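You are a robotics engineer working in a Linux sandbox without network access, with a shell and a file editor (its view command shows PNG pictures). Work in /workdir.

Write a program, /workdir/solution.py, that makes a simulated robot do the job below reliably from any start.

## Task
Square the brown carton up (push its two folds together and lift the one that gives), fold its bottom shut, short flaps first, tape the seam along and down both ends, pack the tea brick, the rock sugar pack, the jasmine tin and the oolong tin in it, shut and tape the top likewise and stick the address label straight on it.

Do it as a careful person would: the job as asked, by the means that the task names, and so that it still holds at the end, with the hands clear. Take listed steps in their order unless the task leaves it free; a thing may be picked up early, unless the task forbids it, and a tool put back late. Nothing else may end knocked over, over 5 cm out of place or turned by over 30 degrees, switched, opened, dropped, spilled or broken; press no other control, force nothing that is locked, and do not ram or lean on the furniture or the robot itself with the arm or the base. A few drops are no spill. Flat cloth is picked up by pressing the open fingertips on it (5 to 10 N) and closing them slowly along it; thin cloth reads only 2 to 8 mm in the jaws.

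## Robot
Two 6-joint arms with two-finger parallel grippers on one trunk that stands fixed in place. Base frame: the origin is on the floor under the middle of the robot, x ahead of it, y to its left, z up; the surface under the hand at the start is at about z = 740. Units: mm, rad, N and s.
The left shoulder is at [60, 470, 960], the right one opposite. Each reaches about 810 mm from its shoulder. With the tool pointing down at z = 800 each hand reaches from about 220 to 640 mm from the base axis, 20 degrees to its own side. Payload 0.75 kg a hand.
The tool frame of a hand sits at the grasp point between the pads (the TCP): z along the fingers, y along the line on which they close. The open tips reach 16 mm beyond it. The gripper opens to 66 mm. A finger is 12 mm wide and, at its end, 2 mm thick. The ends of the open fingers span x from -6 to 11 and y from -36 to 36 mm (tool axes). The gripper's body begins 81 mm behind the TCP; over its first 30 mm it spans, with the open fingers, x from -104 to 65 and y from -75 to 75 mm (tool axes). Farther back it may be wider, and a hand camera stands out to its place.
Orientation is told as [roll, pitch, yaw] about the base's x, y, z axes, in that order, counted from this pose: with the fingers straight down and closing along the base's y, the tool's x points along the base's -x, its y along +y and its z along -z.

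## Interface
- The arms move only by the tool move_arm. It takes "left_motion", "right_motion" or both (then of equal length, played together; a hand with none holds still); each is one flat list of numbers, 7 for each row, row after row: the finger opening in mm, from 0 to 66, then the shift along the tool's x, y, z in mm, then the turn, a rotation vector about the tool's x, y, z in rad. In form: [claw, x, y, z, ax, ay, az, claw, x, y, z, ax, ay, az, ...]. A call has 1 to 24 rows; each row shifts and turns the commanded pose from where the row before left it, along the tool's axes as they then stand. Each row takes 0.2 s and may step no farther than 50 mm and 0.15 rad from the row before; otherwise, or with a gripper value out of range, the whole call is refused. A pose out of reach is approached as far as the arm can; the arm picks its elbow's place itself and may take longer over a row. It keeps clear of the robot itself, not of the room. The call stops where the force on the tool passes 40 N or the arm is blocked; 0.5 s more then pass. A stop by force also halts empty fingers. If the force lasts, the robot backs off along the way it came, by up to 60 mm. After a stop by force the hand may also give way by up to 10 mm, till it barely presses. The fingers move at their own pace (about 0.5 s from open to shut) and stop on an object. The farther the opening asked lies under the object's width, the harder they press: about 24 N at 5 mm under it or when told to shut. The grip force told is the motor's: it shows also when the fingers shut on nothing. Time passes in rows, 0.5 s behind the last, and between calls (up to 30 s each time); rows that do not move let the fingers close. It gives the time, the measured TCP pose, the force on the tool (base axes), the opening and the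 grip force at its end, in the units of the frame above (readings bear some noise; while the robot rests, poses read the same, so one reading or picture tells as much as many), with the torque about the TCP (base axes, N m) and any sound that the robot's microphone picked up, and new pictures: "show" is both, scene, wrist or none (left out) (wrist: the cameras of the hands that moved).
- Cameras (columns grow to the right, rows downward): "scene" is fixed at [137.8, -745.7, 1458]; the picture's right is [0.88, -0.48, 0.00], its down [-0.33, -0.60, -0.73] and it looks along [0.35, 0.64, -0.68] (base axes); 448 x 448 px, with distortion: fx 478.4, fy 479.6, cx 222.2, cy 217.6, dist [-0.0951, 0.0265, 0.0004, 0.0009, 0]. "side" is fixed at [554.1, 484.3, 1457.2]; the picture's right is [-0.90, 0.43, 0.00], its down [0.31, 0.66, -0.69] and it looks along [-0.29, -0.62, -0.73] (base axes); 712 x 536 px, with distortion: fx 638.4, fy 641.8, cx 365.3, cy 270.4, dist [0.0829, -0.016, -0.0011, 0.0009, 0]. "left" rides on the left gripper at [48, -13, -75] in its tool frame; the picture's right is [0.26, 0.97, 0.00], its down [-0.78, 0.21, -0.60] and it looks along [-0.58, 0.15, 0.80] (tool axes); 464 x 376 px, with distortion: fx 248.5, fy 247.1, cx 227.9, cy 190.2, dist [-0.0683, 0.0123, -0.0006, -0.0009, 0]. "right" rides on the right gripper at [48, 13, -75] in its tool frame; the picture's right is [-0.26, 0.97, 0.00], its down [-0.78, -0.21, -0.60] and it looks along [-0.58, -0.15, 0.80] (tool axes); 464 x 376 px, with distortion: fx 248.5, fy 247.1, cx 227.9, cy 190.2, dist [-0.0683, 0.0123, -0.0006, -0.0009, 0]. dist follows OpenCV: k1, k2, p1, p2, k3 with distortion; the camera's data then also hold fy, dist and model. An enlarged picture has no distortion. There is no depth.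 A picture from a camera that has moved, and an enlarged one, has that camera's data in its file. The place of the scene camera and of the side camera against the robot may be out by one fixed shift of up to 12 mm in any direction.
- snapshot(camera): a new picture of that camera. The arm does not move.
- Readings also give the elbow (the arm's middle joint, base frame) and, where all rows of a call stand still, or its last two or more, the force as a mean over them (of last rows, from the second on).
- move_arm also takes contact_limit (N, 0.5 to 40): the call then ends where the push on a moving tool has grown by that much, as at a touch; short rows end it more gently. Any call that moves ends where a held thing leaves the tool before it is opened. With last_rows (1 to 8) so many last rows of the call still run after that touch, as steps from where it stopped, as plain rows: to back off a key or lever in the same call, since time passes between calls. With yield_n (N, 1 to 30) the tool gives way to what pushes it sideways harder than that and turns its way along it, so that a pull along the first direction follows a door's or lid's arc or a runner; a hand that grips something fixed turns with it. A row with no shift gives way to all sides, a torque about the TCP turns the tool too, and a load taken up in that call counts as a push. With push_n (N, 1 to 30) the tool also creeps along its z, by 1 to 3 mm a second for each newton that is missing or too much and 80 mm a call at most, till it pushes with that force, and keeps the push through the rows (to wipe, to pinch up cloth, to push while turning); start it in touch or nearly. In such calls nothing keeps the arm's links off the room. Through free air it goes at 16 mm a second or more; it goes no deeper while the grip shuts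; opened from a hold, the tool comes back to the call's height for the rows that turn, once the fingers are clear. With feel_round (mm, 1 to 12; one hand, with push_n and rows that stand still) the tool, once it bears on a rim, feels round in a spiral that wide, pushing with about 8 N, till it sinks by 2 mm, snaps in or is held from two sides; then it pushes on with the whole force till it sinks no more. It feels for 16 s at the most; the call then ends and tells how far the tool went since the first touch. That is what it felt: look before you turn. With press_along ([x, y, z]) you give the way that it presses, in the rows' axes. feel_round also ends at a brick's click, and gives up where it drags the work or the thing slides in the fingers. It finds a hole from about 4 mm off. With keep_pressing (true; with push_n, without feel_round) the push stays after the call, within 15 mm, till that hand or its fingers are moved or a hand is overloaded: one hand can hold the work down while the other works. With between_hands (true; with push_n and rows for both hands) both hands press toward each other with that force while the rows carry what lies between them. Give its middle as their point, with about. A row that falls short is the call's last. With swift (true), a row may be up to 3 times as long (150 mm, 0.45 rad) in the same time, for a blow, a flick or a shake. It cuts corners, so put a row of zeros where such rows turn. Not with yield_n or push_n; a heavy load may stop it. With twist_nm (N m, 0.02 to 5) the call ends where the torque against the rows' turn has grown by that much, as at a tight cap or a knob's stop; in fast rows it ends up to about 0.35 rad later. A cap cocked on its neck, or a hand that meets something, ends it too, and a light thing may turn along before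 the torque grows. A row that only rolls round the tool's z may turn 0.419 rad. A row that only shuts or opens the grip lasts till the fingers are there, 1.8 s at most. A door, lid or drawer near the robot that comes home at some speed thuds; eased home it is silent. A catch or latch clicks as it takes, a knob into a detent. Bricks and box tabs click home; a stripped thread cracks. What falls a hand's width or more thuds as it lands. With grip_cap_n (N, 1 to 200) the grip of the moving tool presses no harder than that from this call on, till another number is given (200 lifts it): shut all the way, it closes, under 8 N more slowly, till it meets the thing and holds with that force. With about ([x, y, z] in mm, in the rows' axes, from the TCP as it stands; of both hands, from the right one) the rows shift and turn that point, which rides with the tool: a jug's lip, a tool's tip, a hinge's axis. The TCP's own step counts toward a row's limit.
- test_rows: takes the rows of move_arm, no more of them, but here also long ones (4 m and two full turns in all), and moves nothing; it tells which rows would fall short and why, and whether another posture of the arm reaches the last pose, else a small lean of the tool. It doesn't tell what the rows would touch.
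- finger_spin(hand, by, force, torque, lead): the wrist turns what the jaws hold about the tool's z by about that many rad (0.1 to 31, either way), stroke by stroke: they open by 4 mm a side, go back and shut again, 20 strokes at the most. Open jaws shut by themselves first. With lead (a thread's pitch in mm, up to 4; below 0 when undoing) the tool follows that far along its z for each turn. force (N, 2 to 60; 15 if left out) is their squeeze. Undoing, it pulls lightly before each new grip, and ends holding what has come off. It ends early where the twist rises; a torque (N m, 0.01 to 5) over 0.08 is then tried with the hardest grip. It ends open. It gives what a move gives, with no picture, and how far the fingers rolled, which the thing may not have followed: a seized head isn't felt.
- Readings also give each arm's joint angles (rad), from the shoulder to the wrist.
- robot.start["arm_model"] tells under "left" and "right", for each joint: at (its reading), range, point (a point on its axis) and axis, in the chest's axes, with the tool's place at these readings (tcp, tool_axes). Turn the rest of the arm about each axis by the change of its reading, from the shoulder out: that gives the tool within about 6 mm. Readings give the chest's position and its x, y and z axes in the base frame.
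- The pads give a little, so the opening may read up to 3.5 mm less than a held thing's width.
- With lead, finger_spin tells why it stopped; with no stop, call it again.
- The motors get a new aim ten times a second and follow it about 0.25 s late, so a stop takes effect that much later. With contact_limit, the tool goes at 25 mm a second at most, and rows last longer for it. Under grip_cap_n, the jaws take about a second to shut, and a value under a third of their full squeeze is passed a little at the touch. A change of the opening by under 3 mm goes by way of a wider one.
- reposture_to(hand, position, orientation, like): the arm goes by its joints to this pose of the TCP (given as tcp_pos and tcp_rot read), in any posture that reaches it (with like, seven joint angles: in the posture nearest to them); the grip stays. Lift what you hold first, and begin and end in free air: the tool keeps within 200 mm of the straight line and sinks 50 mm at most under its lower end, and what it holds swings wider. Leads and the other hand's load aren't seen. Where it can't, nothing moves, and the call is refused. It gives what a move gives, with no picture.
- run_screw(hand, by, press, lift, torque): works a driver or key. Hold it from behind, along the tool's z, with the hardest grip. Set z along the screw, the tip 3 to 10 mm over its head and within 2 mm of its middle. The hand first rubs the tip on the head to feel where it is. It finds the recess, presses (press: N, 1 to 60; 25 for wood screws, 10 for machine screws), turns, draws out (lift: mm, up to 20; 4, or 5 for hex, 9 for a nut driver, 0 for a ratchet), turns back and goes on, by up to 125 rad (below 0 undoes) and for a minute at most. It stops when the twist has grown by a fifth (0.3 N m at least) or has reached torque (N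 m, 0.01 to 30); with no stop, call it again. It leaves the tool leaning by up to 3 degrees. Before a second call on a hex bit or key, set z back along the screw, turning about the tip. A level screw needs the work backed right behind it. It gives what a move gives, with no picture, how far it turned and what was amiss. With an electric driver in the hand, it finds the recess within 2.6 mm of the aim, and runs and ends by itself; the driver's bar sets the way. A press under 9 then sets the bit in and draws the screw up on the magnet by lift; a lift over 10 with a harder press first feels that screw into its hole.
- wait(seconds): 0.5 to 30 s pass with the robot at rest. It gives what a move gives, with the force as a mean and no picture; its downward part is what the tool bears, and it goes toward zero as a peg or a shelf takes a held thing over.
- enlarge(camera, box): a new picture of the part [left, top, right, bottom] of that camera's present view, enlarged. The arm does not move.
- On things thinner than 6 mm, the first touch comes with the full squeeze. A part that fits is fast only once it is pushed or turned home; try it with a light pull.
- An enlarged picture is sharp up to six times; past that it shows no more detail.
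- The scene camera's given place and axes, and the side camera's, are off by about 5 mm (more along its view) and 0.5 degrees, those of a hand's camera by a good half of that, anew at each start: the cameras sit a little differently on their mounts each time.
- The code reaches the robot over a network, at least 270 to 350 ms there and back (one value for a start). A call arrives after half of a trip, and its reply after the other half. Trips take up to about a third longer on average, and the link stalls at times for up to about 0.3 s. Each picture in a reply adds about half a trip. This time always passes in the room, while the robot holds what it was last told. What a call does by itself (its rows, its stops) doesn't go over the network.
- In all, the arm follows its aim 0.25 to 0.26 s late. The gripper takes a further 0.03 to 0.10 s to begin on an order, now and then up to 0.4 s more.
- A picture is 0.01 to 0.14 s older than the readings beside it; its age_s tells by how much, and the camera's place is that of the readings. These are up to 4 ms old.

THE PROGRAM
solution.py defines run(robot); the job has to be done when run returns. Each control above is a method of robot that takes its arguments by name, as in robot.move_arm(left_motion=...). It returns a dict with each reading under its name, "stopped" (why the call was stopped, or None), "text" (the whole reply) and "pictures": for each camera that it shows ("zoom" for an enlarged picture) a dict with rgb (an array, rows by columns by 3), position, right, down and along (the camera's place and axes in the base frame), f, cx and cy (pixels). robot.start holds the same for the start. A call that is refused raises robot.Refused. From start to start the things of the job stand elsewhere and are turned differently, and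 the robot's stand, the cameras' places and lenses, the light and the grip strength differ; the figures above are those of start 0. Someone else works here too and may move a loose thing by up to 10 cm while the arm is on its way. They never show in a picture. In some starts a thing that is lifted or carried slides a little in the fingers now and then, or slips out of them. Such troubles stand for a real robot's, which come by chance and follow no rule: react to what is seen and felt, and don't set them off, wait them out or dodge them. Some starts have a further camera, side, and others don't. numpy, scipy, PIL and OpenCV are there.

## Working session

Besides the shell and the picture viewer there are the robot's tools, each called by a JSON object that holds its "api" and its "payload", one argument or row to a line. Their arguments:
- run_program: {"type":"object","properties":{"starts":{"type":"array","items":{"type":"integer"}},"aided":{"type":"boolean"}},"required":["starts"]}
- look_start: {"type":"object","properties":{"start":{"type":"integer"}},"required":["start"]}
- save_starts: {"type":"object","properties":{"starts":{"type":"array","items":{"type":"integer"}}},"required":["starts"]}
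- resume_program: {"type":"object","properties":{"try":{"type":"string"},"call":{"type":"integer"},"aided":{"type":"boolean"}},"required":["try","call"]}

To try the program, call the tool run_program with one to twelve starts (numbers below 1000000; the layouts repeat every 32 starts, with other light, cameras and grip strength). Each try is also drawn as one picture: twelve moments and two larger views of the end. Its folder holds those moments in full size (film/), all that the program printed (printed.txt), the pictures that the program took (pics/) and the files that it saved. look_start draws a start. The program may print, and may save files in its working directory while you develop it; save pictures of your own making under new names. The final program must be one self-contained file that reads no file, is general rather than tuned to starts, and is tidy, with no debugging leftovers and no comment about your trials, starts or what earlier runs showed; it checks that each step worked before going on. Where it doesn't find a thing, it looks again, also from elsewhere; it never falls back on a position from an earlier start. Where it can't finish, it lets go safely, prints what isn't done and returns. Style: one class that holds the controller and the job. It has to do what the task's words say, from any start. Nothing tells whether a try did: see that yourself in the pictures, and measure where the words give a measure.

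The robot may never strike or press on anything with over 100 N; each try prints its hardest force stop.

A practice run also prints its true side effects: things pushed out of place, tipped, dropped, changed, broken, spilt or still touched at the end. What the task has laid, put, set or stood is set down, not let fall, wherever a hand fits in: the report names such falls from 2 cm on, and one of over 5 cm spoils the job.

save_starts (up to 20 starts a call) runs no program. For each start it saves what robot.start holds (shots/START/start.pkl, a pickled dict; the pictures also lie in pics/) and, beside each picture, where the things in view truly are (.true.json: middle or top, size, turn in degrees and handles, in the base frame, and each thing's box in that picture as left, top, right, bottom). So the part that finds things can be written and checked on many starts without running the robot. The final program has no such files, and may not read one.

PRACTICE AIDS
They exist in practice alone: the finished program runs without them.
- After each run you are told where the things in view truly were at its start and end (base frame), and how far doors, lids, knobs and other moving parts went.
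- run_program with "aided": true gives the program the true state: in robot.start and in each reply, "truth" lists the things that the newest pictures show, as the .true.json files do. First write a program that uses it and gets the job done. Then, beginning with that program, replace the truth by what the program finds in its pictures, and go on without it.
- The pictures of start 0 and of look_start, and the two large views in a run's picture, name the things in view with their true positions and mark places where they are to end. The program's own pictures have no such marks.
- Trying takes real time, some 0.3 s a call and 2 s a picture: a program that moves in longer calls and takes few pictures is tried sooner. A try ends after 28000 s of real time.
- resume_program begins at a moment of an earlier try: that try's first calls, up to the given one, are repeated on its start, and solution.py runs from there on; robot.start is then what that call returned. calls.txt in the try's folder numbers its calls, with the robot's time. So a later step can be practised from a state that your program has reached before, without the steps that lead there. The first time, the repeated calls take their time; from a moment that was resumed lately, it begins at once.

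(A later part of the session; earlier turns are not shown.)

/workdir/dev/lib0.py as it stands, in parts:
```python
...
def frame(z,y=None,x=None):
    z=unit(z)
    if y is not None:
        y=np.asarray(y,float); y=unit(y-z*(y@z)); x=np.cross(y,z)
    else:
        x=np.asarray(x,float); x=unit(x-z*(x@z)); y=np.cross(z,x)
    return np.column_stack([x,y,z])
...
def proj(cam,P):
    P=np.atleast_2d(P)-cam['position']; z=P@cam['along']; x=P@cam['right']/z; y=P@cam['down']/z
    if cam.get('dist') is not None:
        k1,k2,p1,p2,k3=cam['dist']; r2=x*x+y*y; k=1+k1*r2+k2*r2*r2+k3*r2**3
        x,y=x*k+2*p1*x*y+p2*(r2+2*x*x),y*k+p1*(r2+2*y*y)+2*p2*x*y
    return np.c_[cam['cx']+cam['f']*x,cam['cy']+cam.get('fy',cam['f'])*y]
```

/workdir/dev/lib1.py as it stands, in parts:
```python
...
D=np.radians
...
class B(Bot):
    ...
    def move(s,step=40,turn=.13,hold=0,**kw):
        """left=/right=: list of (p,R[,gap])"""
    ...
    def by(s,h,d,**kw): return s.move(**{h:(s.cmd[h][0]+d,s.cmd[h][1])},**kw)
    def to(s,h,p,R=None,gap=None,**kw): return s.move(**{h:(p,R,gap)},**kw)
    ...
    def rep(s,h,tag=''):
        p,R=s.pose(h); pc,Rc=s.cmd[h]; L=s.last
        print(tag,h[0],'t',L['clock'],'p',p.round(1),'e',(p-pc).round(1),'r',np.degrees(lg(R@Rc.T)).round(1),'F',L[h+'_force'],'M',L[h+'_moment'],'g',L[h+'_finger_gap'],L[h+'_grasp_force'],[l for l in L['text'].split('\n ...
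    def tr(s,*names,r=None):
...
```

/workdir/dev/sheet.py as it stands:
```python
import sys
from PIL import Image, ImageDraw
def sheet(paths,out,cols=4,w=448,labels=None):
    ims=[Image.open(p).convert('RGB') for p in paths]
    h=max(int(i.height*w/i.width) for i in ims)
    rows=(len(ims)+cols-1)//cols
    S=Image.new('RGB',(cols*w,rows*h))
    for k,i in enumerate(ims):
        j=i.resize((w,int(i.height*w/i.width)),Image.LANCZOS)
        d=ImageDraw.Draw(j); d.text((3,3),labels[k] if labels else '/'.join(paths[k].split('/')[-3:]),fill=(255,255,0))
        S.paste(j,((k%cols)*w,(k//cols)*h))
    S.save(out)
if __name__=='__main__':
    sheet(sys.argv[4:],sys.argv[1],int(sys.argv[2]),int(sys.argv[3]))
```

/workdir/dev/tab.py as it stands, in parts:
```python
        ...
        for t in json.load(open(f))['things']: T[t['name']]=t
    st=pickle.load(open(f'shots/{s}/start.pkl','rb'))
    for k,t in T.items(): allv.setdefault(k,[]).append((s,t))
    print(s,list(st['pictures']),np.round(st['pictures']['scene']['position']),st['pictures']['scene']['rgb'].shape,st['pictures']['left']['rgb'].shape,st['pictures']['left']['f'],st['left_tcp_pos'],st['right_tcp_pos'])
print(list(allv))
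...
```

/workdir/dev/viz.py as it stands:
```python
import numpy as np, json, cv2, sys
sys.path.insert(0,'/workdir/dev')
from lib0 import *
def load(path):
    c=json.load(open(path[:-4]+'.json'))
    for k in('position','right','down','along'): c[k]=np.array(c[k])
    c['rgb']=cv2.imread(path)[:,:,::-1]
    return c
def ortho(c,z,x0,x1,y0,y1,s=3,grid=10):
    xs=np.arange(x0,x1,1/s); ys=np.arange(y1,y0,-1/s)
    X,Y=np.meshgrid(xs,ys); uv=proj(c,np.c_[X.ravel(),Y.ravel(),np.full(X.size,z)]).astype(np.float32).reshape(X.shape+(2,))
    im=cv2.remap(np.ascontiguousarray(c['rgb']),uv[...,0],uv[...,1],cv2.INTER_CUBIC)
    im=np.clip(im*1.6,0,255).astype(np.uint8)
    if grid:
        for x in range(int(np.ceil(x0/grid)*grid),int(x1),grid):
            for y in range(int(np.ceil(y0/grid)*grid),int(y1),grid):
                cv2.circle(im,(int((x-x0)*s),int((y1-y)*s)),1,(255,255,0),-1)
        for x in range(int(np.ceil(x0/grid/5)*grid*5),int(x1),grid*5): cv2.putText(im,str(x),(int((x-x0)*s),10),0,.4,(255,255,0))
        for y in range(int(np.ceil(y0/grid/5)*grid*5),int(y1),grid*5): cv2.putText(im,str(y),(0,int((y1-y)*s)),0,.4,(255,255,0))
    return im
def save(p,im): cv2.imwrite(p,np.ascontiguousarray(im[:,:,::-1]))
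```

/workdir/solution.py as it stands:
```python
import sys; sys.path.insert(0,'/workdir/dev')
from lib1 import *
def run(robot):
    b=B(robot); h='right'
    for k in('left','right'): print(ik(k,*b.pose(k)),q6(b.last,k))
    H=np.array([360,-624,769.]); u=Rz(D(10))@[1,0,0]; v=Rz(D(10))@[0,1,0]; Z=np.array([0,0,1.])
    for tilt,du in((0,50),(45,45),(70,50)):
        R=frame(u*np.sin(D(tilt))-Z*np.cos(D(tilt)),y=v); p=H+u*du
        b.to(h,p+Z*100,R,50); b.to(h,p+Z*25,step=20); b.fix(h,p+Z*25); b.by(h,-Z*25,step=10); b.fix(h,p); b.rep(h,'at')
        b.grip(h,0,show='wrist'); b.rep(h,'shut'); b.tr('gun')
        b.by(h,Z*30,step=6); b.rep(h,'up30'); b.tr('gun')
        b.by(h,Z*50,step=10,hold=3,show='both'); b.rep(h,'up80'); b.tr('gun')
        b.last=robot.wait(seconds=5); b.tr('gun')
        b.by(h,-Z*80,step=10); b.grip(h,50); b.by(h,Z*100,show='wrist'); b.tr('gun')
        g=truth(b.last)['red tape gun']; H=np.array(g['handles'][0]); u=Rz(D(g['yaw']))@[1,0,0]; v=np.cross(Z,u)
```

View /workdir/tmp/s.png

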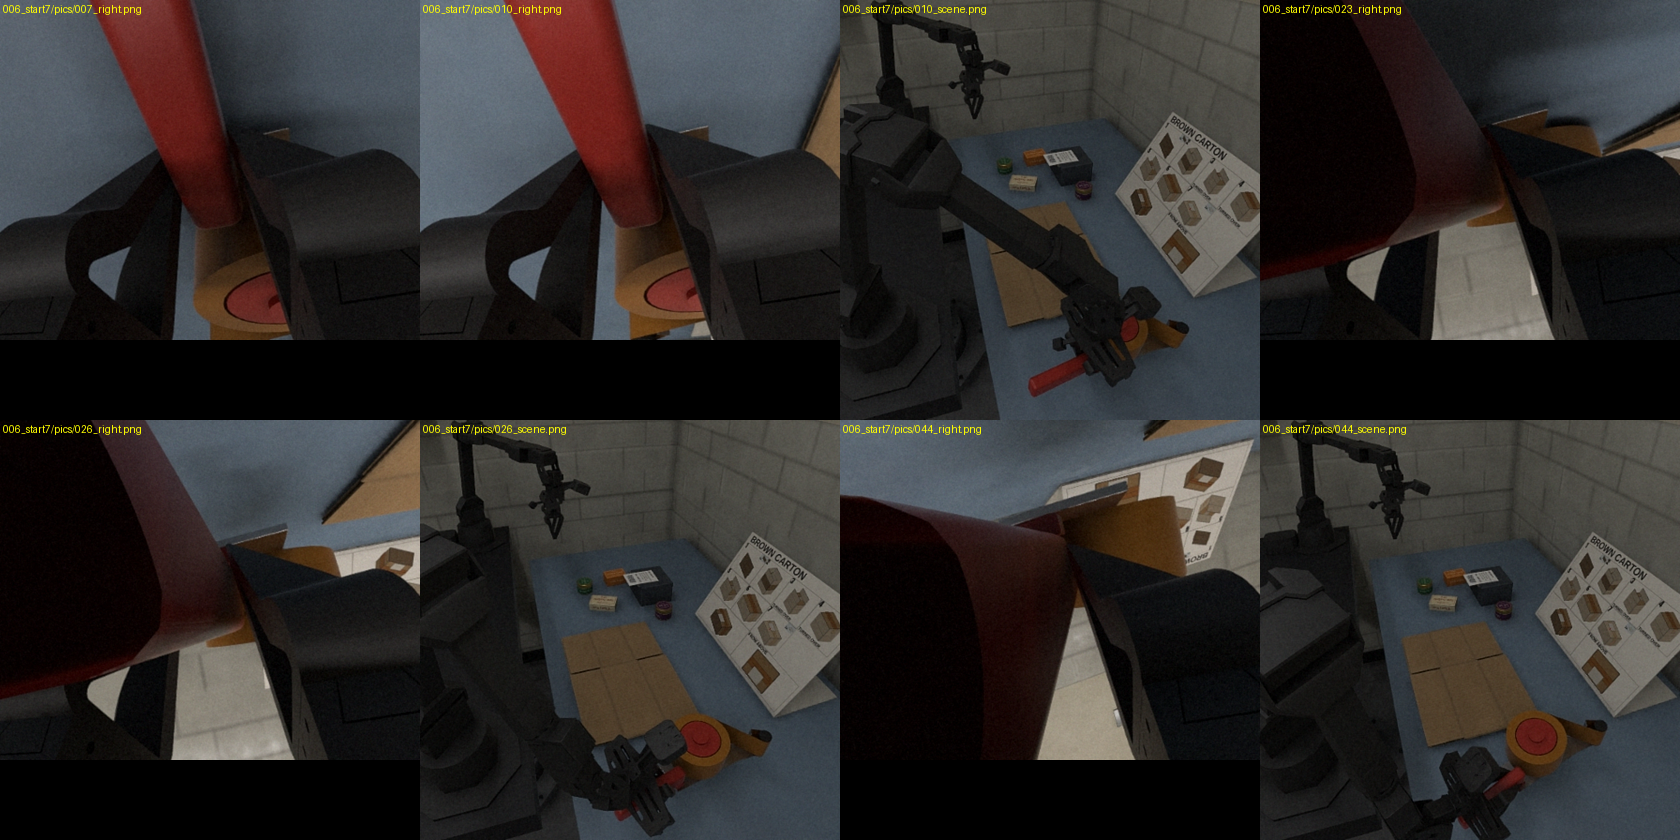

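```bash
cd /workdir; cat > dev/maps.py <<'E'
import sys; sys.path.insert(0,'/workdir/dev')
from viz import *
import pickle
def top(c,z=745,s=.4):
    xs=np.arange(900,100,-1/s); ys=np.arange(450,-850,-1/s)
    Y,X=np.meshgrid(ys,xs); P=np.c_[X.ravel(),Y.ravel(),np.full(X.size,z)]
    uv=proj(c,P).astype(np.float32).reshape(X.shape+(2,))
    im=cv2.remap(np.ascontiguousarray(c['rgb']),uv[...,0],uv[...,1],cv2.INTER_LINEAR)
    im=np.clip(im*1.7,0,255).astype(np.uint8)
    for x in range(200,900,100):
        for y in range(-800,450,100): cv2.circle(im,(int((450-y)*s),int((900-x)*s)),3 if (x,y) in((400,0),(400,-400)) else 1,(255,255,0),-1)
    return im
if __name__=='__main__':
    ims=[]
    for s in map(int,sys.argv[1:]):
        st=pickle.load(open(f'shots/{s}/start.pkl','rb'))['pictures']
        c=min([st[k] for k in('scene','side') if k in st],key=lambda c:c['position'][1])
        im=top(c,s=.34); cv2.putText(im,str(s),(3,15),0,.6,(255,255,255)); ims.append(im)
    save('tmp/s.png',np.vstack([np.hstack(ims[i:i+4]) for i in range(0,len(ims),4)]))
E
python3 dev/maps.py 0 1 2 4 6 8 9 10 12 13 16 17 18 20 21 22 23 25 26 27 28 29 30 31
```

```text
(no output)
```

View /workdir/tmp/s.png

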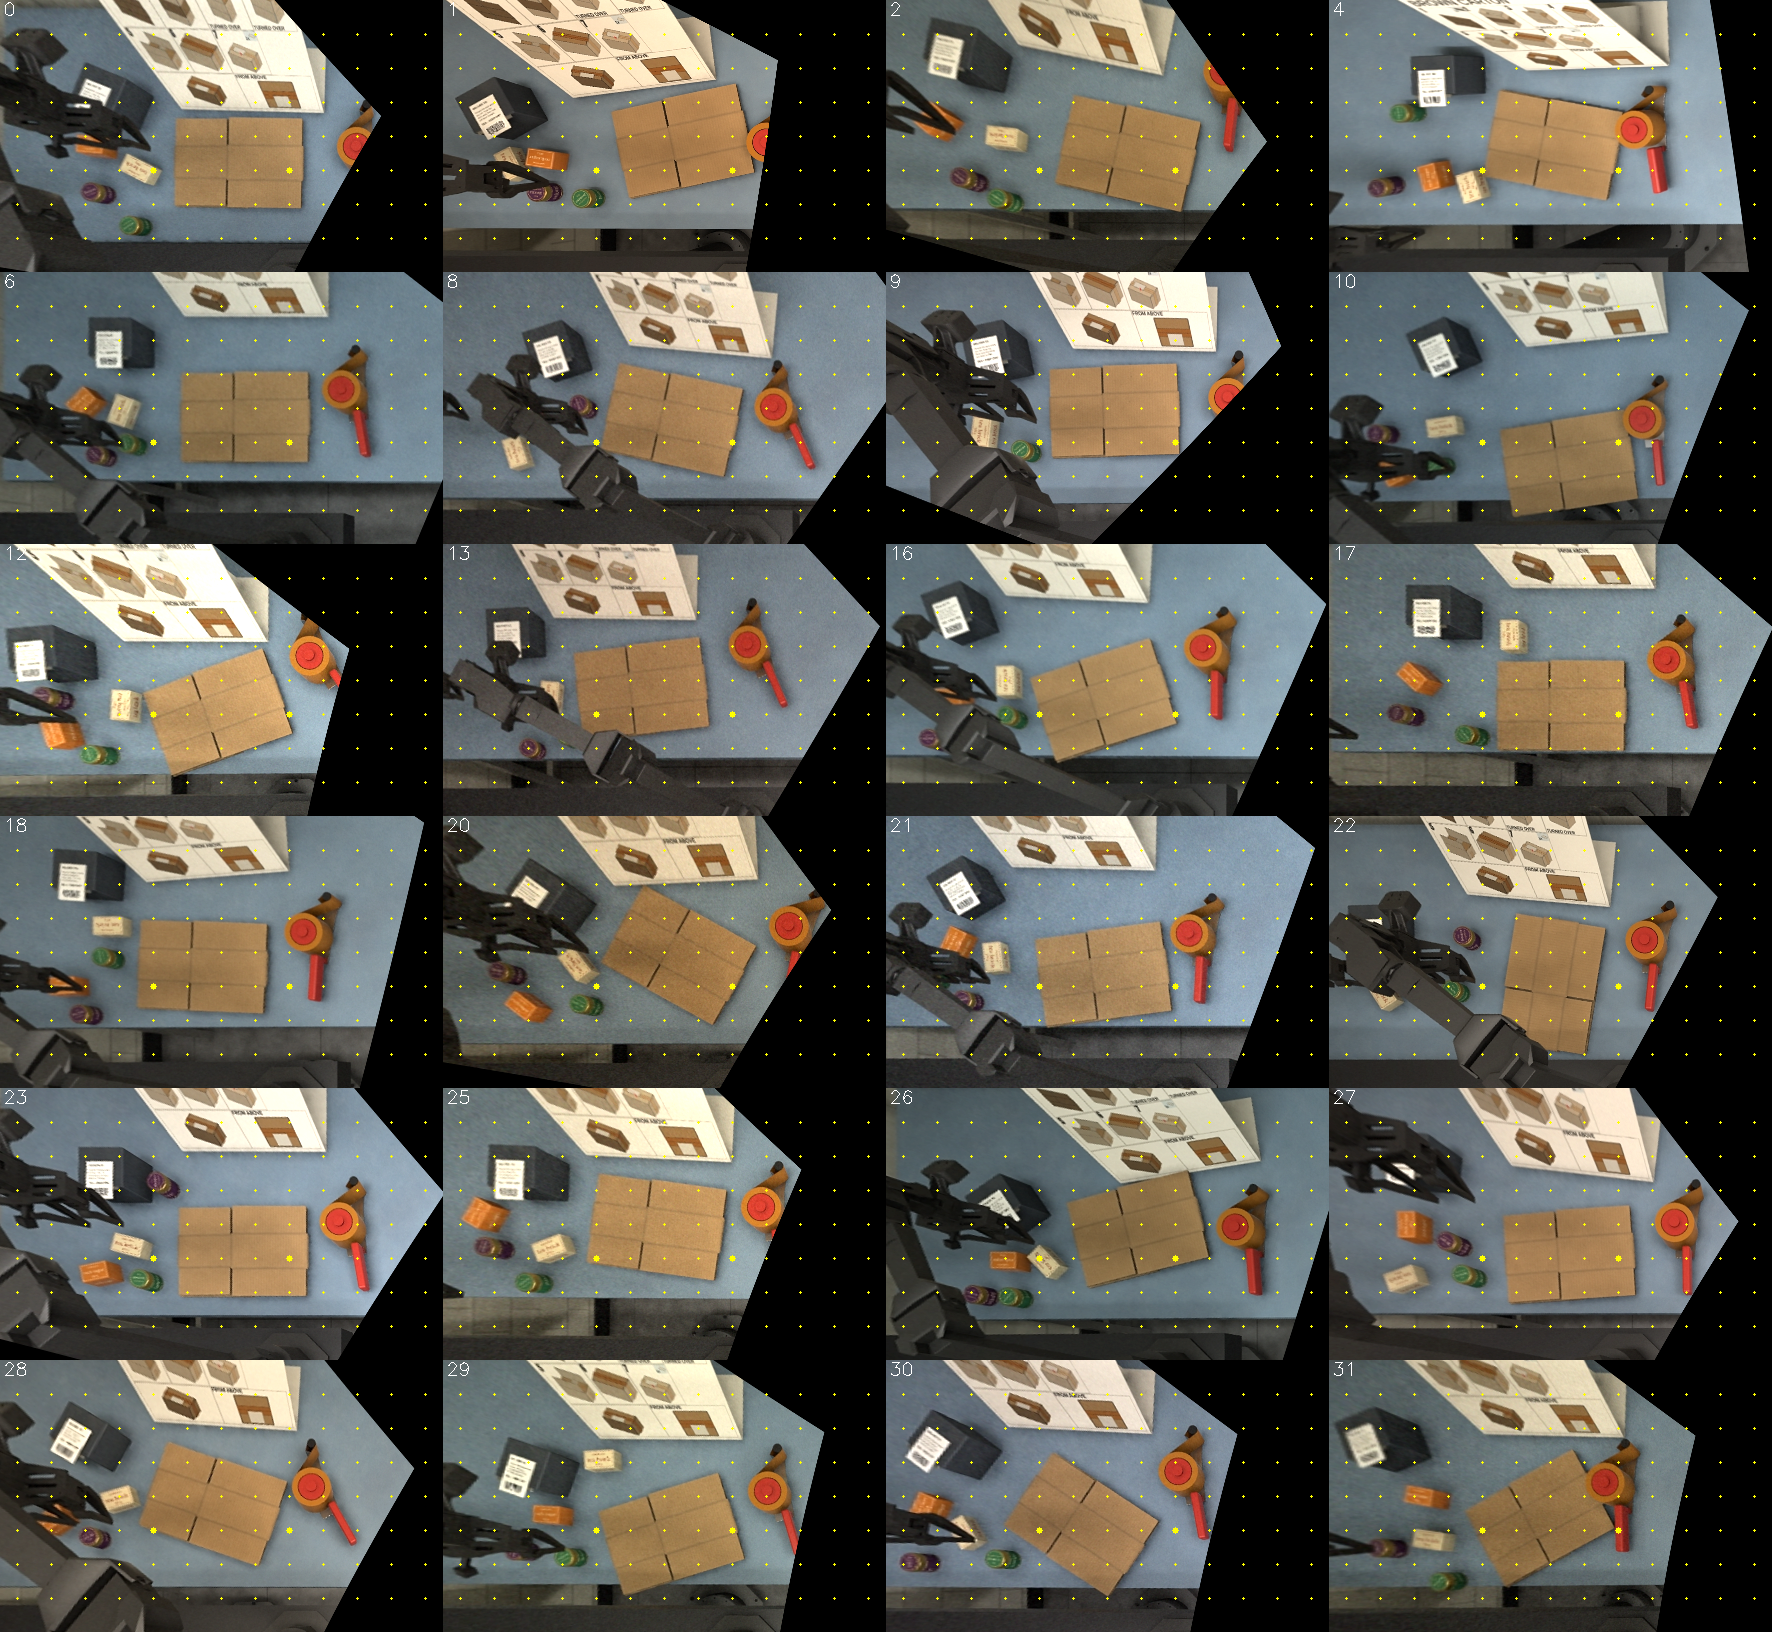

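```bash
cd /workdir
cat > dev/e1.py <<'E'
import sys; sys.path.insert(0,'/workdir/dev')
from lib1 import *
Z=np.array([0,0,1.])
def tcp(tip,R,off=(2.5,0,16)): return np.array(tip,float)-R@np.array(off)
def run(robot):
    b=B(robot)
    RL=frame([.15,-np.sin(D(35)),-np.cos(D(35))],y=[1,0,0]); RL=frame([0,-np.sin(D(30)),-np.cos(D(30))],y=[1,0,0])
    RR=frame([0,np.sin(D(15)),-np.cos(D(15))],y=[0,1,0]); off=(0,-33,16)
    b.move(left=(tcp([420,-66,850],RL),RL,66),right=(tcp([420,-478,850],RR,off),RR,66))
    b.move(left=(tcp([420,-66,765],RL),RL,66),right=(tcp([420,-478,765],RR,off),RR,66),step=20)
    for h in('left','right'):
        b.rep(h); r=b.by(h,-Z*40,step=4,contact_limit=4); b.rep(h,'touch'); print(r['text'][:200].split('\n')[0])
        b.by(h,Z*0); b.rep(h,'still')
    b.by('left',[0,-10,0],step=4,show='both'); b.rep('left'); b.tr('carton')
    b.by('right',[0,25,0],step=4,show='both'); b.rep('right'); b.tr('carton')
    p0=b.cmd['right'][0]
    for a in(10,20,35,50,65):
        b.to('right',p0+[0,160*(1-np.cos(D(a))),160*np.sin(D(a))],step=6,show='scene'); b.rep('right',a); b.tr('carton')
    b.rep('left')
    b.last=robot.wait(seconds=3); b.tr('carton')
    b.by('right',[0,-40,60],step=10,show='scene'); b.tr('carton')
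    b.last=robot.wait(seconds=3); b.tr('carton')
E
cp dev/e1.py solution.py
```

```text
(no output)
```

{"api": "run_program", "payload": {
  "starts": [7],
  "aided": true
}}

```text
start 7: the program ran to its end; ended at 40 s after 16 calls; force stops 0; side effects: none; picture: runs/007_start7/film.png
truly, at the start (base frame, mm): brown carton middle [420.0, -190.0, 742.0], turned -90.0 degrees; tea brick middle [449.0, 41.0, 753.0], turned 155.0 degrees; brown carton inside top [375.0, -190.0, 823.0], turned -90.0 degrees; rock sugar pack middle [527.0, 179.0, 758.0], turned -177.0 degrees; jasmine tin middle [410.0, 151.0, 760.0], turned 84.0 degrees; oolong tin middle [618.0, -65.0, 760.0], turned -180.0 degrees; address label middle [583.0, 60.0, 815.0], turned -90.0 degrees; brown carton front bottom flap middle [329.0, -190.0, 742.0], turned to 0.0 degrees (shut 90.0, open 0.0); brown carton left bottom flap middle [333.0, -160.0, 748.0], turned to 0.0 degrees (shut 90.0, open 0.0); brown carton back bottom flap middle [329.0, -350.0, 751.0], turned to 0.0 degrees (shut 90.0, open 0.0); brown carton left wall middle [420.0, -160.0, 748.0], turned to 2.0 degrees (shut 90.0, open 0.0); brown carton back wall middle [420.0, -350.0, 751.0], turned to 178.0 degrees (shut 90.0, open 0.0); brown carton right bottom flap middle [333.0, -380.0, 745.0], turned to -0.0 degrees (shut 90.0, open 0.0); brown carton right wall middle [420.0, -380.0, 745.0], turned to 2.0 degrees (shut 90.0, open 0.0); brown carton left top flap middle [507.0, -160.0, 748.0], turned to 0.0 degrees (shut 90.0, open 0.0); brown carton front top flap middle [511.0, -190.0, 742.0], turned to 0.0 degrees (shut 90.0, open 0.0)
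truly, at the end (base frame, mm): brown carton middle [430.0, -183.0, 742.0], turned -89.0 degrees; tea brick middle [449.0, 41.0, 753.0], turned 155.0 degrees; brown carton inside top [385.0, -183.0, 823.0], turned -89.0 degrees; rock sugar pack middle [527.0, 179.0, 758.0], turned -177.0 degrees; jasmine tin middle [410.0, 151.0, 760.0], turned 84.0 degrees; oolong tin middle [618.0, -65.0, 760.0], turned -180.0 degrees; address label middle [583.0, 60.0, 815.0], turned -90.0 degrees; brown carton left wall middle [429.0, -152.0, 748.0], turned to 2.0 degrees (shut 90.0, open 0.0); brown carton left top flap middle [517.0, -151.0, 748.0], turned to 0.2 degrees (shut 90.0, open 0.0); brown carton left bottom flap middle [342.0, -154.0, 748.0], turned to 0.2 degrees (shut 90.0, open 0.0); brown carton front top flap middle [521.0, -181.0, 742.0], turned to 0.2 degrees (shut 90.0, open 0.0); brown carton front bottom flap middle [338.0, -184.0, 742.0], turned to 0.0 degrees (shut 90.0, open 0.0); brown carton right wall middle [434.0, -373.0, 745.0], turned to 2.0 degrees (shut 90.0, open 0.0); label feeder middle [616.0, 60.0, 777.0], turned -90.0 degrees; brown carton back wall middle [433.0, -342.0, 751.0], turned to 178.0 degrees (shut 90.0, open 0.0); brown carton right top flap middle [521.0, -371.0, 745.0], turned to -0.1 degrees (shut 90.0, open 0.0)
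truly, parts that move: brown carton front bottom flap turns from 90 (shut) to 0 (open) degrees: 0 at the start, 0 to 0 on the way, 0 at the end; brown carton left bottom flap turns from 90 (shut) to 0 (open) degrees: 0 at the start, 0 to 0.2 on the way, 0.2 at the end; brown carton back bottom flap turns from 90 (shut) to 0 (open) degrees: 0 at the start, 0 to 0 on the way, 0 at the end; brown carton left wall turns from 90 (shut) to 0 (open) degrees: 2 at the start, 2 to 2 on the way, 2 at the end; brown carton back wall turns from 90 (shut) to 0 (open) degrees: 178 at the start, 178 to 178 on the way, 178 at the end; brown carton right bottom flap turns from 90 (shut) to 0 (open) degrees: -0 at the start, -0 to -0 on the way, -0 at the end; brown carton right wall turns from 90 (shut) to 0 (open) degrees: 2 at the start, 2 to 2 on the way, 2 at the end; brown carton left top flap turns from 90 (shut) to 0 (open) degrees: 0 at the start, 0 to 0.2 on the way, 0.2 at the end
ghtT': -0.0, 'rightW': 2.0}
10 r t 19.6 p [ 423.6 -426.5  786.5] e [-1.9 -7.5 -6.8] r [-0.3  0.7 -0.5] F [1.3, -3.9, -3.0] M [-0.06, -0.08, 0.03] g 65.9 0.2 
   carton ([419.0, -187.0, 748.0], -91.0, 3, [220.0, 101.0, 4.0]) {'backB': 0.0, 'backT': 0.0, 'backW': 178.0, 'leftB': 0.0, 'leftT': 0.0, 'leftW': 2.0, 'rightB': -0.0, 'rightT': -0.0, 'rightW': 2.0}
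20 r t 21.6 p [ 421.6 -424.4  811.8] e [ -3.9 -12.6  -8.4] r [-0.6  0.8 -0.9] F [0.2, -5.7, -3.4] M [-0.1, -0.09, 0.01] g 65.9 0.0 
   carton ([419.0, -187.0, 755.0], -91.0, 7, [220.0, 101.0, 4.0]) {'backB': 0.0, 'backT': 0.0, 'backW': 178.0, 'leftB': 0.0, 'leftT': 0.0, 'leftW': 2.0, 'rightB': -0.0, 'rightT': -0.0, 'rightW': 2.0}
35 r t 24.1 p [ 424.2 -416.2  849.6] e [ -1.3 -23.7  -7.7] r [-1.3  0.5 -1.7] F [0.1, -10.8, -1.2] M [-0.2, -0.06, 0.11] g 65.9 0.0 
   carton ([420.0, -184.0, 766.0], -91.0, 13, [220.0, 101.0, 4.0]) {'backB': 0.0, 'backT': 0.0, 'backW': 178.0, 'leftB': 0.0, 'leftT': 0.0, 'leftW': 2.0, 'rightB': -0.0, 'rightT': -0.0, 'rightW': 2.0}
50 r t 26.5 p [ 431.2 -404.   882.5] e [  5.7 -39.8  -5.6] r [-2.3 -0.3 -3. ] F [0.8, -17.8, 2.6] M [-0.39, -0.04, 0.16] g 66.2 0.5 
   carton ([423.0, -179.0, 776.0], -90.0, 18, [220.0, 101.0, 4.0]) {'backB': 0.0, 'backT': 0.0, 'backW': 178.0, 'leftB': 0.0, 'leftT': 0.0, 'leftW': 2.0, 'rightB': -0.0, 'rightT': -0.0, 'rightW': 2.0}
STOP stopped in row 7 (right hand): the arm was blocked (hand on something outside); the commanded pose is now the measured one []
65 r t 29.2 p [ 440.7 -387.6  910.1] e [0. 0. 0.] r [0. 0. 0.] F [1.1, -0.7, 1.9] M [0.14, 0.08, -0.1] g 65.9 0.0 
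   carton ([430.0, -172.0, 785.0], -88.0, 23, [220.0, 101.0, 4.0]) {'backB': 0.0, 'backT': 0.0, 'backW': 178.0, 'leftB': 0.0, 'leftT': 0.0, 'leftW': 2.0, 'rightB': -0.0, 'rightT': -0.0, 'rightW': 2.0}
 l t 29.2 p [427.9 -61.3 757. ] e [10.  10.6  3.9] r [0.6 0.1 0.6] F [0.5, -0.5, -0.5] M [-0.04, -0.04, 0.02] g 65.9 0.0 
   carton ([430.0, -172.0, 784.0], -88.0, 23, [220.0, 101.0, 4.0]) {'backB': 0.0, 'backT': 0.0, 'backW': 178.0, 'leftB': 0.0, 'leftT': 0.0, 'leftW': 2.0, 'rightB': -0.0, 'rightT': -0.0, 'rightW': 2.0}
   carton ([430.0, -183.0, 742.0], -89.0, 0, [220.0, 101.0, 4.0]) {'backW': 178.0, 'frontB': 0.0, 'frontT': 0.2, 'leftB': 0.2, 'leftT': 0.2, 'leftW': 2.0, 'rightT': -0.1, 'rightW': 2.0}
   carton ([430.0, -183.0, 742.0], -89.0, 0, [220.0, 101.0, 4.0]) {'backW': 178.0, 'frontB': 0.0, 'frontT': 0.2, 'leftB': 0.2, 'leftT': 0.2, 'leftW': 2.0, 'rightT': -0.1, 'rightW': 2.0}
```

```bash
cd /workdir; head -18 runs/007_start7/printed.txt | cut -c1-200; python3 dev/sheet.py tmp/s.png 4 440 $(ls runs/007_start7/pics/*{right,scene,left}.png | sort | sed -n '4,5p;6,7p;9,12p')
```

```text
 l t 5.2 p [419.  -63.6 784.4] e [-1.  -3.4  4.3] r [ 0.1 -0.1 -0.3] F [-1.5, 0.4, 1.2] M [0.06, 0.04, 0.0] g 65.9 0.0 
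STOP stopped in row 9 (left hand): the force on the tool changed by as much as was asked; the commanded pose now lies on the row's line, as far along as the tool got []
touch l t 8.1 p [417.9 -61.9 753.1] e [0. 0. 0.] r [0. 0. 0.] F [0.3, -0.3, 0.0] M [-0.14, 0.0, 0.02] g 65.9 0.0 
clock: 8.1
still l t 9.2 p [417.8 -61.7 753.1] e [-0.1  0.2  0. ] r [ 0.1 -0.  -0.1] F [0.5, -1.1, -0.6] M [-0.04, -0.01, 0.05] g 65.9 0.0 
 r t 9.2 p [ 423.8 -445.6  792.9] e [3.8 4.7 3.9] r [ 0.8 -0.2  0.1] F [-0.2, 0.5, 1.3] M [-0.02, 0.0, -0.02] g 65.9 0.1 
STOP stopped in row 10 (right hand): the force on the tool changed by as much as was asked; the commanded pose now lies on the row's line, as far along as the tool got []
touch r t 12.1 p [ 425.5 -446.4  765.5] e [0. 0. 0.] r [0. 0. 0.] F [0.9, 0.8, 1.2] M [-0.07, -0.05, 0.01] g 65.9 0.0 
clock: 12.1
still r t 13.2 p [ 425.4 -446.3  765.6] e [-0.1  0.1  0.1] r [0. 0. 0.] F [-0.1, -0.3, 0.2] M [-0.02, -0.08, -0.02] g 65.9 0.0 
 l t 14.7 p [420.9 -69.1 757.3] e [3.  2.8 4.2] r [-0.2 -0.3  0.1] F [-4.6, 6.7, 1.1] M [-0.06, -0.02, 0.02] g 65.9 0.0 
   carton ([420.0, -190.0, 742.0], -90.0, 0, [220.0, 101.0, 4.0]) {'backB': 0.0, 'backT': 0.0, 'backW': 178.0, 'leftB': 0.0, 'leftT': 0.0, 'leftW': 2.0, 'rightB': -0.0, 'rightT': -0.0, 'rightW': 2.0}
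 r t 17.4 p [ 426.7 -429.6  765.1] e [ 1.2 -8.2 -0.4] r [-0.2 -0.1 -0.4] F [0.4, -4.2, 5.4] M [-0.29, 0.12, 0.05] g 65.9 0.1 
   carton ([420.0, -189.0, 742.0], -90.0, 0, [220.0, 101.0, 4.0]) {'backB': 0.0, 'backT': 0.0, 'backW': 178.0, 'leftB': 0.0, 'leftT': 0.0, 'leftW': 2.0, 'rightB': -0.0, 'rightT': -0.0, 'rightW': 2.0}
10 r t 19.6 p [ 423.6 -426.5  786.5] e [-1.9 -7.5 -6.8] r [-0.3  0.7 -0.5] F [1.3, -3.9, -3.0] M [-0.06, -0.08, 0.03] g 65.9 0.2 
   carton ([419.0, -187.0, 748.0], -91.0, 3, [220.0, 101.0, 4.0]) {'backB': 0.0, 'backT': 0.0, 'backW': 178.0, 'leftB': 0.0, 'leftT': 0.0, 'leftW': 2.0, 'rightB': -0.0, 'rightT': -0.0, 'rightW': 2.0}
20 r t 21.6 p [ 421.6 -424.4  811.8] e [ -3.9 -12.6  -8.4] r [-0.6  0.8 -0.9] F [0.2, -5.7, -3.4] M [-0.1, -0.09, 0.01] g 65.9 0.0 
   carton ([419.0, -187.0, 755.0], -91.0, 7, [220.0, 101.0, 4.0]) {'backB': 0.0, 'backT': 0.0, 'backW': 178.0, 'leftB': 0.0, 'leftT': 0.0, 'leftW': 2.0, 'rightB': -0.0, 'rightT': -0.0, 'rightW': 2.0}
```

View /workdir/tmp/s.png

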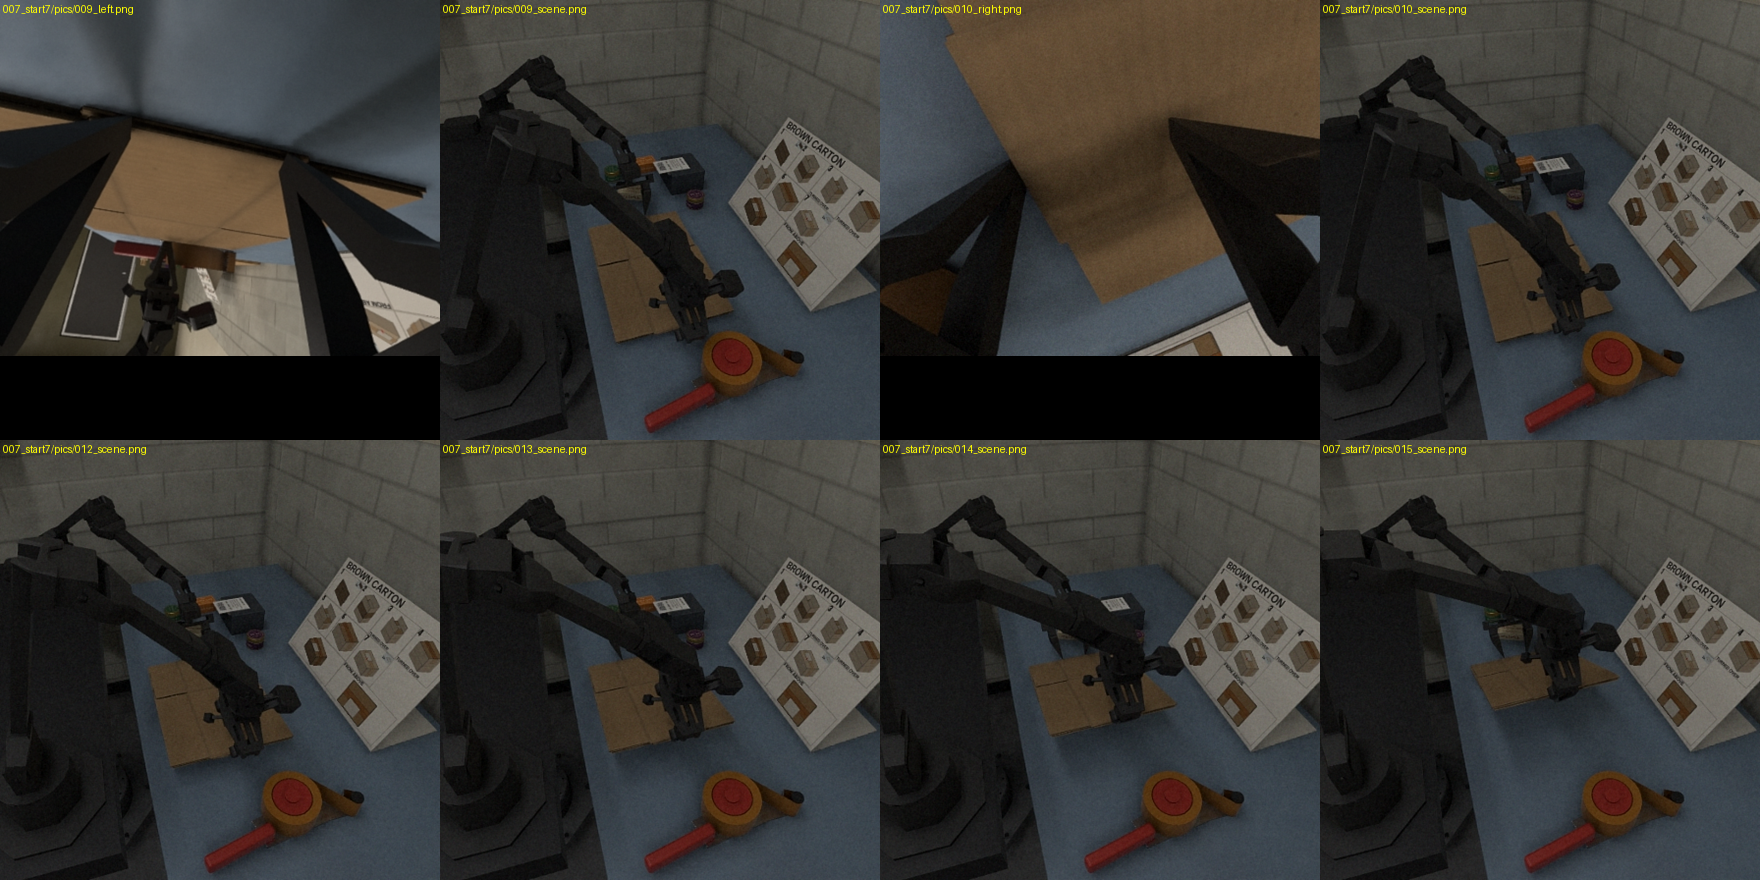

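```bash
cd /workdir
cat > dev/e1.py <<'E'
import sys; sys.path.insert(0,'/workdir/dev')
from lib1 import *
Z=np.array([0,0,1.])
def tcp(tip,R,off=(2.5,0,16)): return np.array(tip,float)-R@np.array(off)
def run(robot):
    b=B(robot)
    RL=frame([0,-np.sin(D(25)),-np.cos(D(25))],y=[1,0,0])
    RR=frame([0,np.sin(D(12)),-np.cos(D(12))],y=[0,1,0]); off=(0,-33,16)
    b.move(left=(tcp([420,-66,850],RL),RL,66),right=(tcp([420,-478,850],RR,off),RR,66))
    b.move(left=(tcp([420,-66,765],RL),RL,66),right=(tcp([420,-478,765],RR,off),RR,66),step=20)
    for h in('left','right'):
        r=b.by(h,-Z*40,step=4,contact_limit=4); b.rep(h,'touch')
    b.by('left',[0,-20,0],step=4); b.rep('left'); b.tr('carton')
    b.by('right',[0,25,0],step=4,show='both'); b.rep('right'); b.tr('carton')
    robot.enlarge(camera='right',box=[100,100,200,200])
    for f in(15,22,30,30):
        d=RR.T@[0,1,0]
        b.last=robot.move_arm(right_motion=[66,0,0,0,0,0,0]*12,push_n=f,press_along=[float(v) for v in d],keep_pressing=True); b.rep('right',f); b.rep('left'); b.tr('carton'); print(b.last['stopped'],[l for l in b.last['text'].split('\n') if len(l)>70])
    for i in range(5):
        b.last=robot.move_arm(right_motion=[66,*[float(v) for v in RR.T@[0,0,1.5]],0,0,0]*10,push_n=30,press_along=[float(v) for v in d],keep_pressing=True,show='both'); b.rep('right',f); b.rep('left'); b.tr('carton');print(b.last['stopped'])
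E
cp dev/e1.py solution.py
```

```text
(no output)
```

{"api": "run_program", "payload": {
  "starts": [7],
  "aided": true
}}

```text
start 7: the program ran to its end; ended at 43 s after 16 calls; force stops 0; side effects: parcel label feed is still touched; parcel label is still touched; picture: runs/008_start7/film.png
truly, at the start (base frame, mm): brown carton middle [420.0, -190.0, 742.0], turned -90.0 degrees; tea brick middle [449.0, 41.0, 753.0], turned 155.0 degrees; brown carton inside top [375.0, -190.0, 823.0], turned -90.0 degrees; rock sugar pack middle [527.0, 179.0, 758.0], turned -177.0 degrees; jasmine tin middle [410.0, 151.0, 760.0], turned 84.0 degrees; oolong tin middle [618.0, -65.0, 760.0], turned -180.0 degrees; address label middle [583.0, 60.0, 815.0], turned -90.0 degrees; brown carton front bottom flap middle [329.0, -190.0, 742.0], turned to 0.0 degrees (shut 90.0, open 0.0); brown carton left bottom flap middle [333.0, -160.0, 748.0], turned to 0.0 degrees (shut 90.0, open 0.0); brown carton back bottom flap middle [329.0, -350.0, 751.0], turned to 0.0 degrees (shut 90.0, open 0.0); brown carton left wall middle [420.0, -160.0, 748.0], turned to 2.0 degrees (shut 90.0, open 0.0); brown carton back wall middle [420.0, -350.0, 751.0], turned to 178.0 degrees (shut 90.0, open 0.0); brown carton right bottom flap middle [333.0, -380.0, 745.0], turned to -0.0 degrees (shut 90.0, open 0.0); brown carton right wall middle [420.0, -380.0, 745.0], turned to 2.0 degrees (shut 90.0, open 0.0); brown carton left top flap middle [507.0, -160.0, 748.0], turned to 0.0 degrees (shut 90.0, open 0.0); brown carton front top flap middle [511.0, -190.0, 742.0], turned to 0.0 degrees (shut 90.0, open 0.0)
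truly, at the end (base frame, mm): brown carton middle [501.0, -112.0, 750.0], turned -89.0 degrees; tea brick middle [449.0, 45.0, 753.0], turned 157.0 degrees; brown carton inside top [456.0, -106.0, 832.0], turned -89.0 degrees; rock sugar pack middle [527.0, 179.0, 758.0], turned -177.0 degrees; jasmine tin middle [410.0, 151.0, 760.0], turned 84.0 degrees; oolong tin middle [659.0, -59.0, 760.0], turned 156.0 degrees; address label middle [591.0, 69.0, 825.0], turned -100.0 degrees; brown carton right wall middle [504.0, -301.0, 768.0], turned to 2.0 degrees (shut 90.0, open 0.0); brown carton left wall middle [500.0, -81.0, 755.0], turned to 2.0 degrees (shut 90.0, open 0.0); brown carton back wall middle [503.0, -271.0, 773.0], turned to 178.0 degrees (shut 90.0, open 0.0); brown carton right top flap middle [591.0, -300.0, 768.0], turned to -0.0 degrees (shut 90.0, open 0.0); brown carton right bottom flap middle [416.0, -303.0, 768.0], turned to -0.0 degrees (shut 90.0, open 0.0); brown carton back top flap middle [595.0, -269.0, 773.0], turned to 0.0 degrees (shut 90.0, open 0.0); brown carton left top flap middle [588.0, -80.0, 755.0], turned to 0.0 degrees (shut 90.0, open 0.0); brown carton left bottom flap middle [413.0, -83.0, 755.0], turned to 0.0 degrees (shut 90.0, open 0.0); brown carton back bottom flap middle [412.0, -272.0, 773.0], turned to 0.0 degrees (shut 90.0, open 0.0)
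truly, parts that move: brown carton front bottom flap turns from 90 (shut) to 0 (open) degrees: 0 at the start, 0 to 0 on the way, 0 at the end; brown carton left bottom flap turns from 90 (shut) to 0 (open) degrees: 0 at the start, 0 to 0 on the way, 0 at the end; brown carton back bottom flap turns from 90 (shut) to 0 (open) degrees: 0 at the start, 0 to 0 on the way, 0 at the end; brown carton left wall turns from 90 (shut) to 0 (open) degrees: 2 at the start, 2 to 2 on the way, 2 at the end; brown carton back wall turns from 90 (shut) to 0 (open) degrees: 178 at the start, 178 to 178 on the way, 178 at the end; brown carton right bottom flap turns from 90 (shut) to 0 (open) degrees: -0 at the start, -0 to -0 on the way, -0 at the end; brown carton right wall turns from 90 (shut) to 0 (open) degrees: 2 at the start, 2 to 2 on the way, 2 at the end; brown carton left top flap turns from 90 (shut) to 0 (open) degrees: 0 at the start, 0 to 0 on the way, 0 at the end
4 758.7] e [50.  46.8  5.5] r [ 3.  -0.2  3.6] F [1.6, -1.7, 2.8] M [-0.01, 0.12, -0.05] g 65.9 0.1 
   carton ([460.0, -154.0, 743.0], -93.0, 1, [220.0, 101.0, 4.0]) {'backB': 0.0, 'backT': 0.0, 'backW': 178.0, 'leftB': 0.0, 'leftT': 0.0, 'leftW': 2.0, 'rightB': -0.0, 'rightT': -0.0, 'rightW': 2.0}
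stopped in row 7 (right hand): the arm was blocked (hand on something outside); the commanded pose is now the measured one
30 r t 34.0 p [ 466.6 -378.7  777.8] e [41.1 41.1 13.6] r [ -5.5  -0.7 -12.1] F [-4.4, -17.3, 0.9] M [-0.24, -0.02, 0.2] g 66.2 0.0 
 l t 34.0 p [485.8 -19.2 758.9] e [67.4 64.   5.7] r [ 3.9 -0.4  4.9] F [2.1, 5.9, 7.3] M [0.15, 0.26, -0.42] g 65.9 0.0 
   carton ([476.0, -138.0, 746.0], -94.0, 2, [220.0, 101.0, 4.0]) {'backB': 0.0, 'backT': 0.0, 'backW': 178.0, 'leftB': 0.0, 'leftT': 0.0, 'leftW': 2.0, 'rightB': -0.0, 'rightT': -0.0, 'rightW': 2.0}
None
30 r t 36.9 p [ 480.3 -362.9  785.8] e [54.8 56.9 21.6] r [ -6.6  -0.6 -13.7] F [1.3, -0.4, 0.5] M [-0.01, 0.03, -0.05] g 65.9 0.0 
 l t 36.9 p [501.2  -4.  759.9] e [82.8 79.2  6.7] r [ 4.4 -0.6  5.9] F [1.3, -1.4, 2.2] M [0.01, 0.13, -0.06] g 65.9 0.0 
   carton ([491.0, -122.0, 749.0], -94.0, 4, [220.0, 101.0, 4.0]) {'backB': 0.0, 'backT': 0.0, 'backW': 178.0, 'leftB': 0.0, 'leftT': 0.0, 'leftW': 2.0, 'rightB': -0.0, 'rightT': -0.0, 'rightW': 2.0}
stopped in row 9 (right hand): the arm was blocked (hand on something outside); the commanded pose is now the measured one
30 r t 40.1 p [ 503.6 -357.6  792.9] e [78.1 62.2 28.7] r [ -8.6  -0.5 -17.1] F [-4.9, -18.2, 1.6] M [-0.18, -0.02, 0.29] g 66.2 0.2 
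 l t 40.1 p [502.9   0.4 759.7] e [84.5 83.6  6.5] r [ 5.1 -0.7  5.4] F [1.0, 3.3, 6.9] M [0.38, 0.0, -0.44] g 65.3 0.0 
   carton ([498.0, -116.0, 751.0], -91.0, 5, [220.0, 101.0, 4.0]) {'backB': 0.0, 'backT': 0.0, 'backW': 178.0, 'leftB': 0.0, 'leftT': 0.0, 'leftW': 2.0, 'rightB': -0.0, 'rightT': -0.0, 'rightW': 2.0}
None
30 r t 42.1 p [ 516.6 -354.7  794.9] e [91.1 65.1 30.7] r [ -9.3  -0.6 -18.5] F [2.9, -0.7, 0.3] M [0.02, 0.03, -0.07] g 65.9 0.1 
 l t 42.1 p [502.4   1.7 760.3] e [84.  84.9  7.1] r [ 5.4 -0.6  5. ] F [-3.9, 2.3, 3.2] M [-0.02, -0.21, 0.11] g 65.6 0.0 
   carton ([501.0, -112.0, 752.0], -89.0, 5, [220.0, 101.0, 4.0]) {'backB': 0.0, 'backT': 0.0, 'backW': 178.0, 'leftB': 0.0, 'leftT': 0.0, 'leftW': 2.0, 'rightB': -0.0, 'rightT': -0.0, 'rightW': 2.0}
stopped in row 4 (right hand): the arm was blocked (hand on something outside); the commanded pose is now the measured one
```

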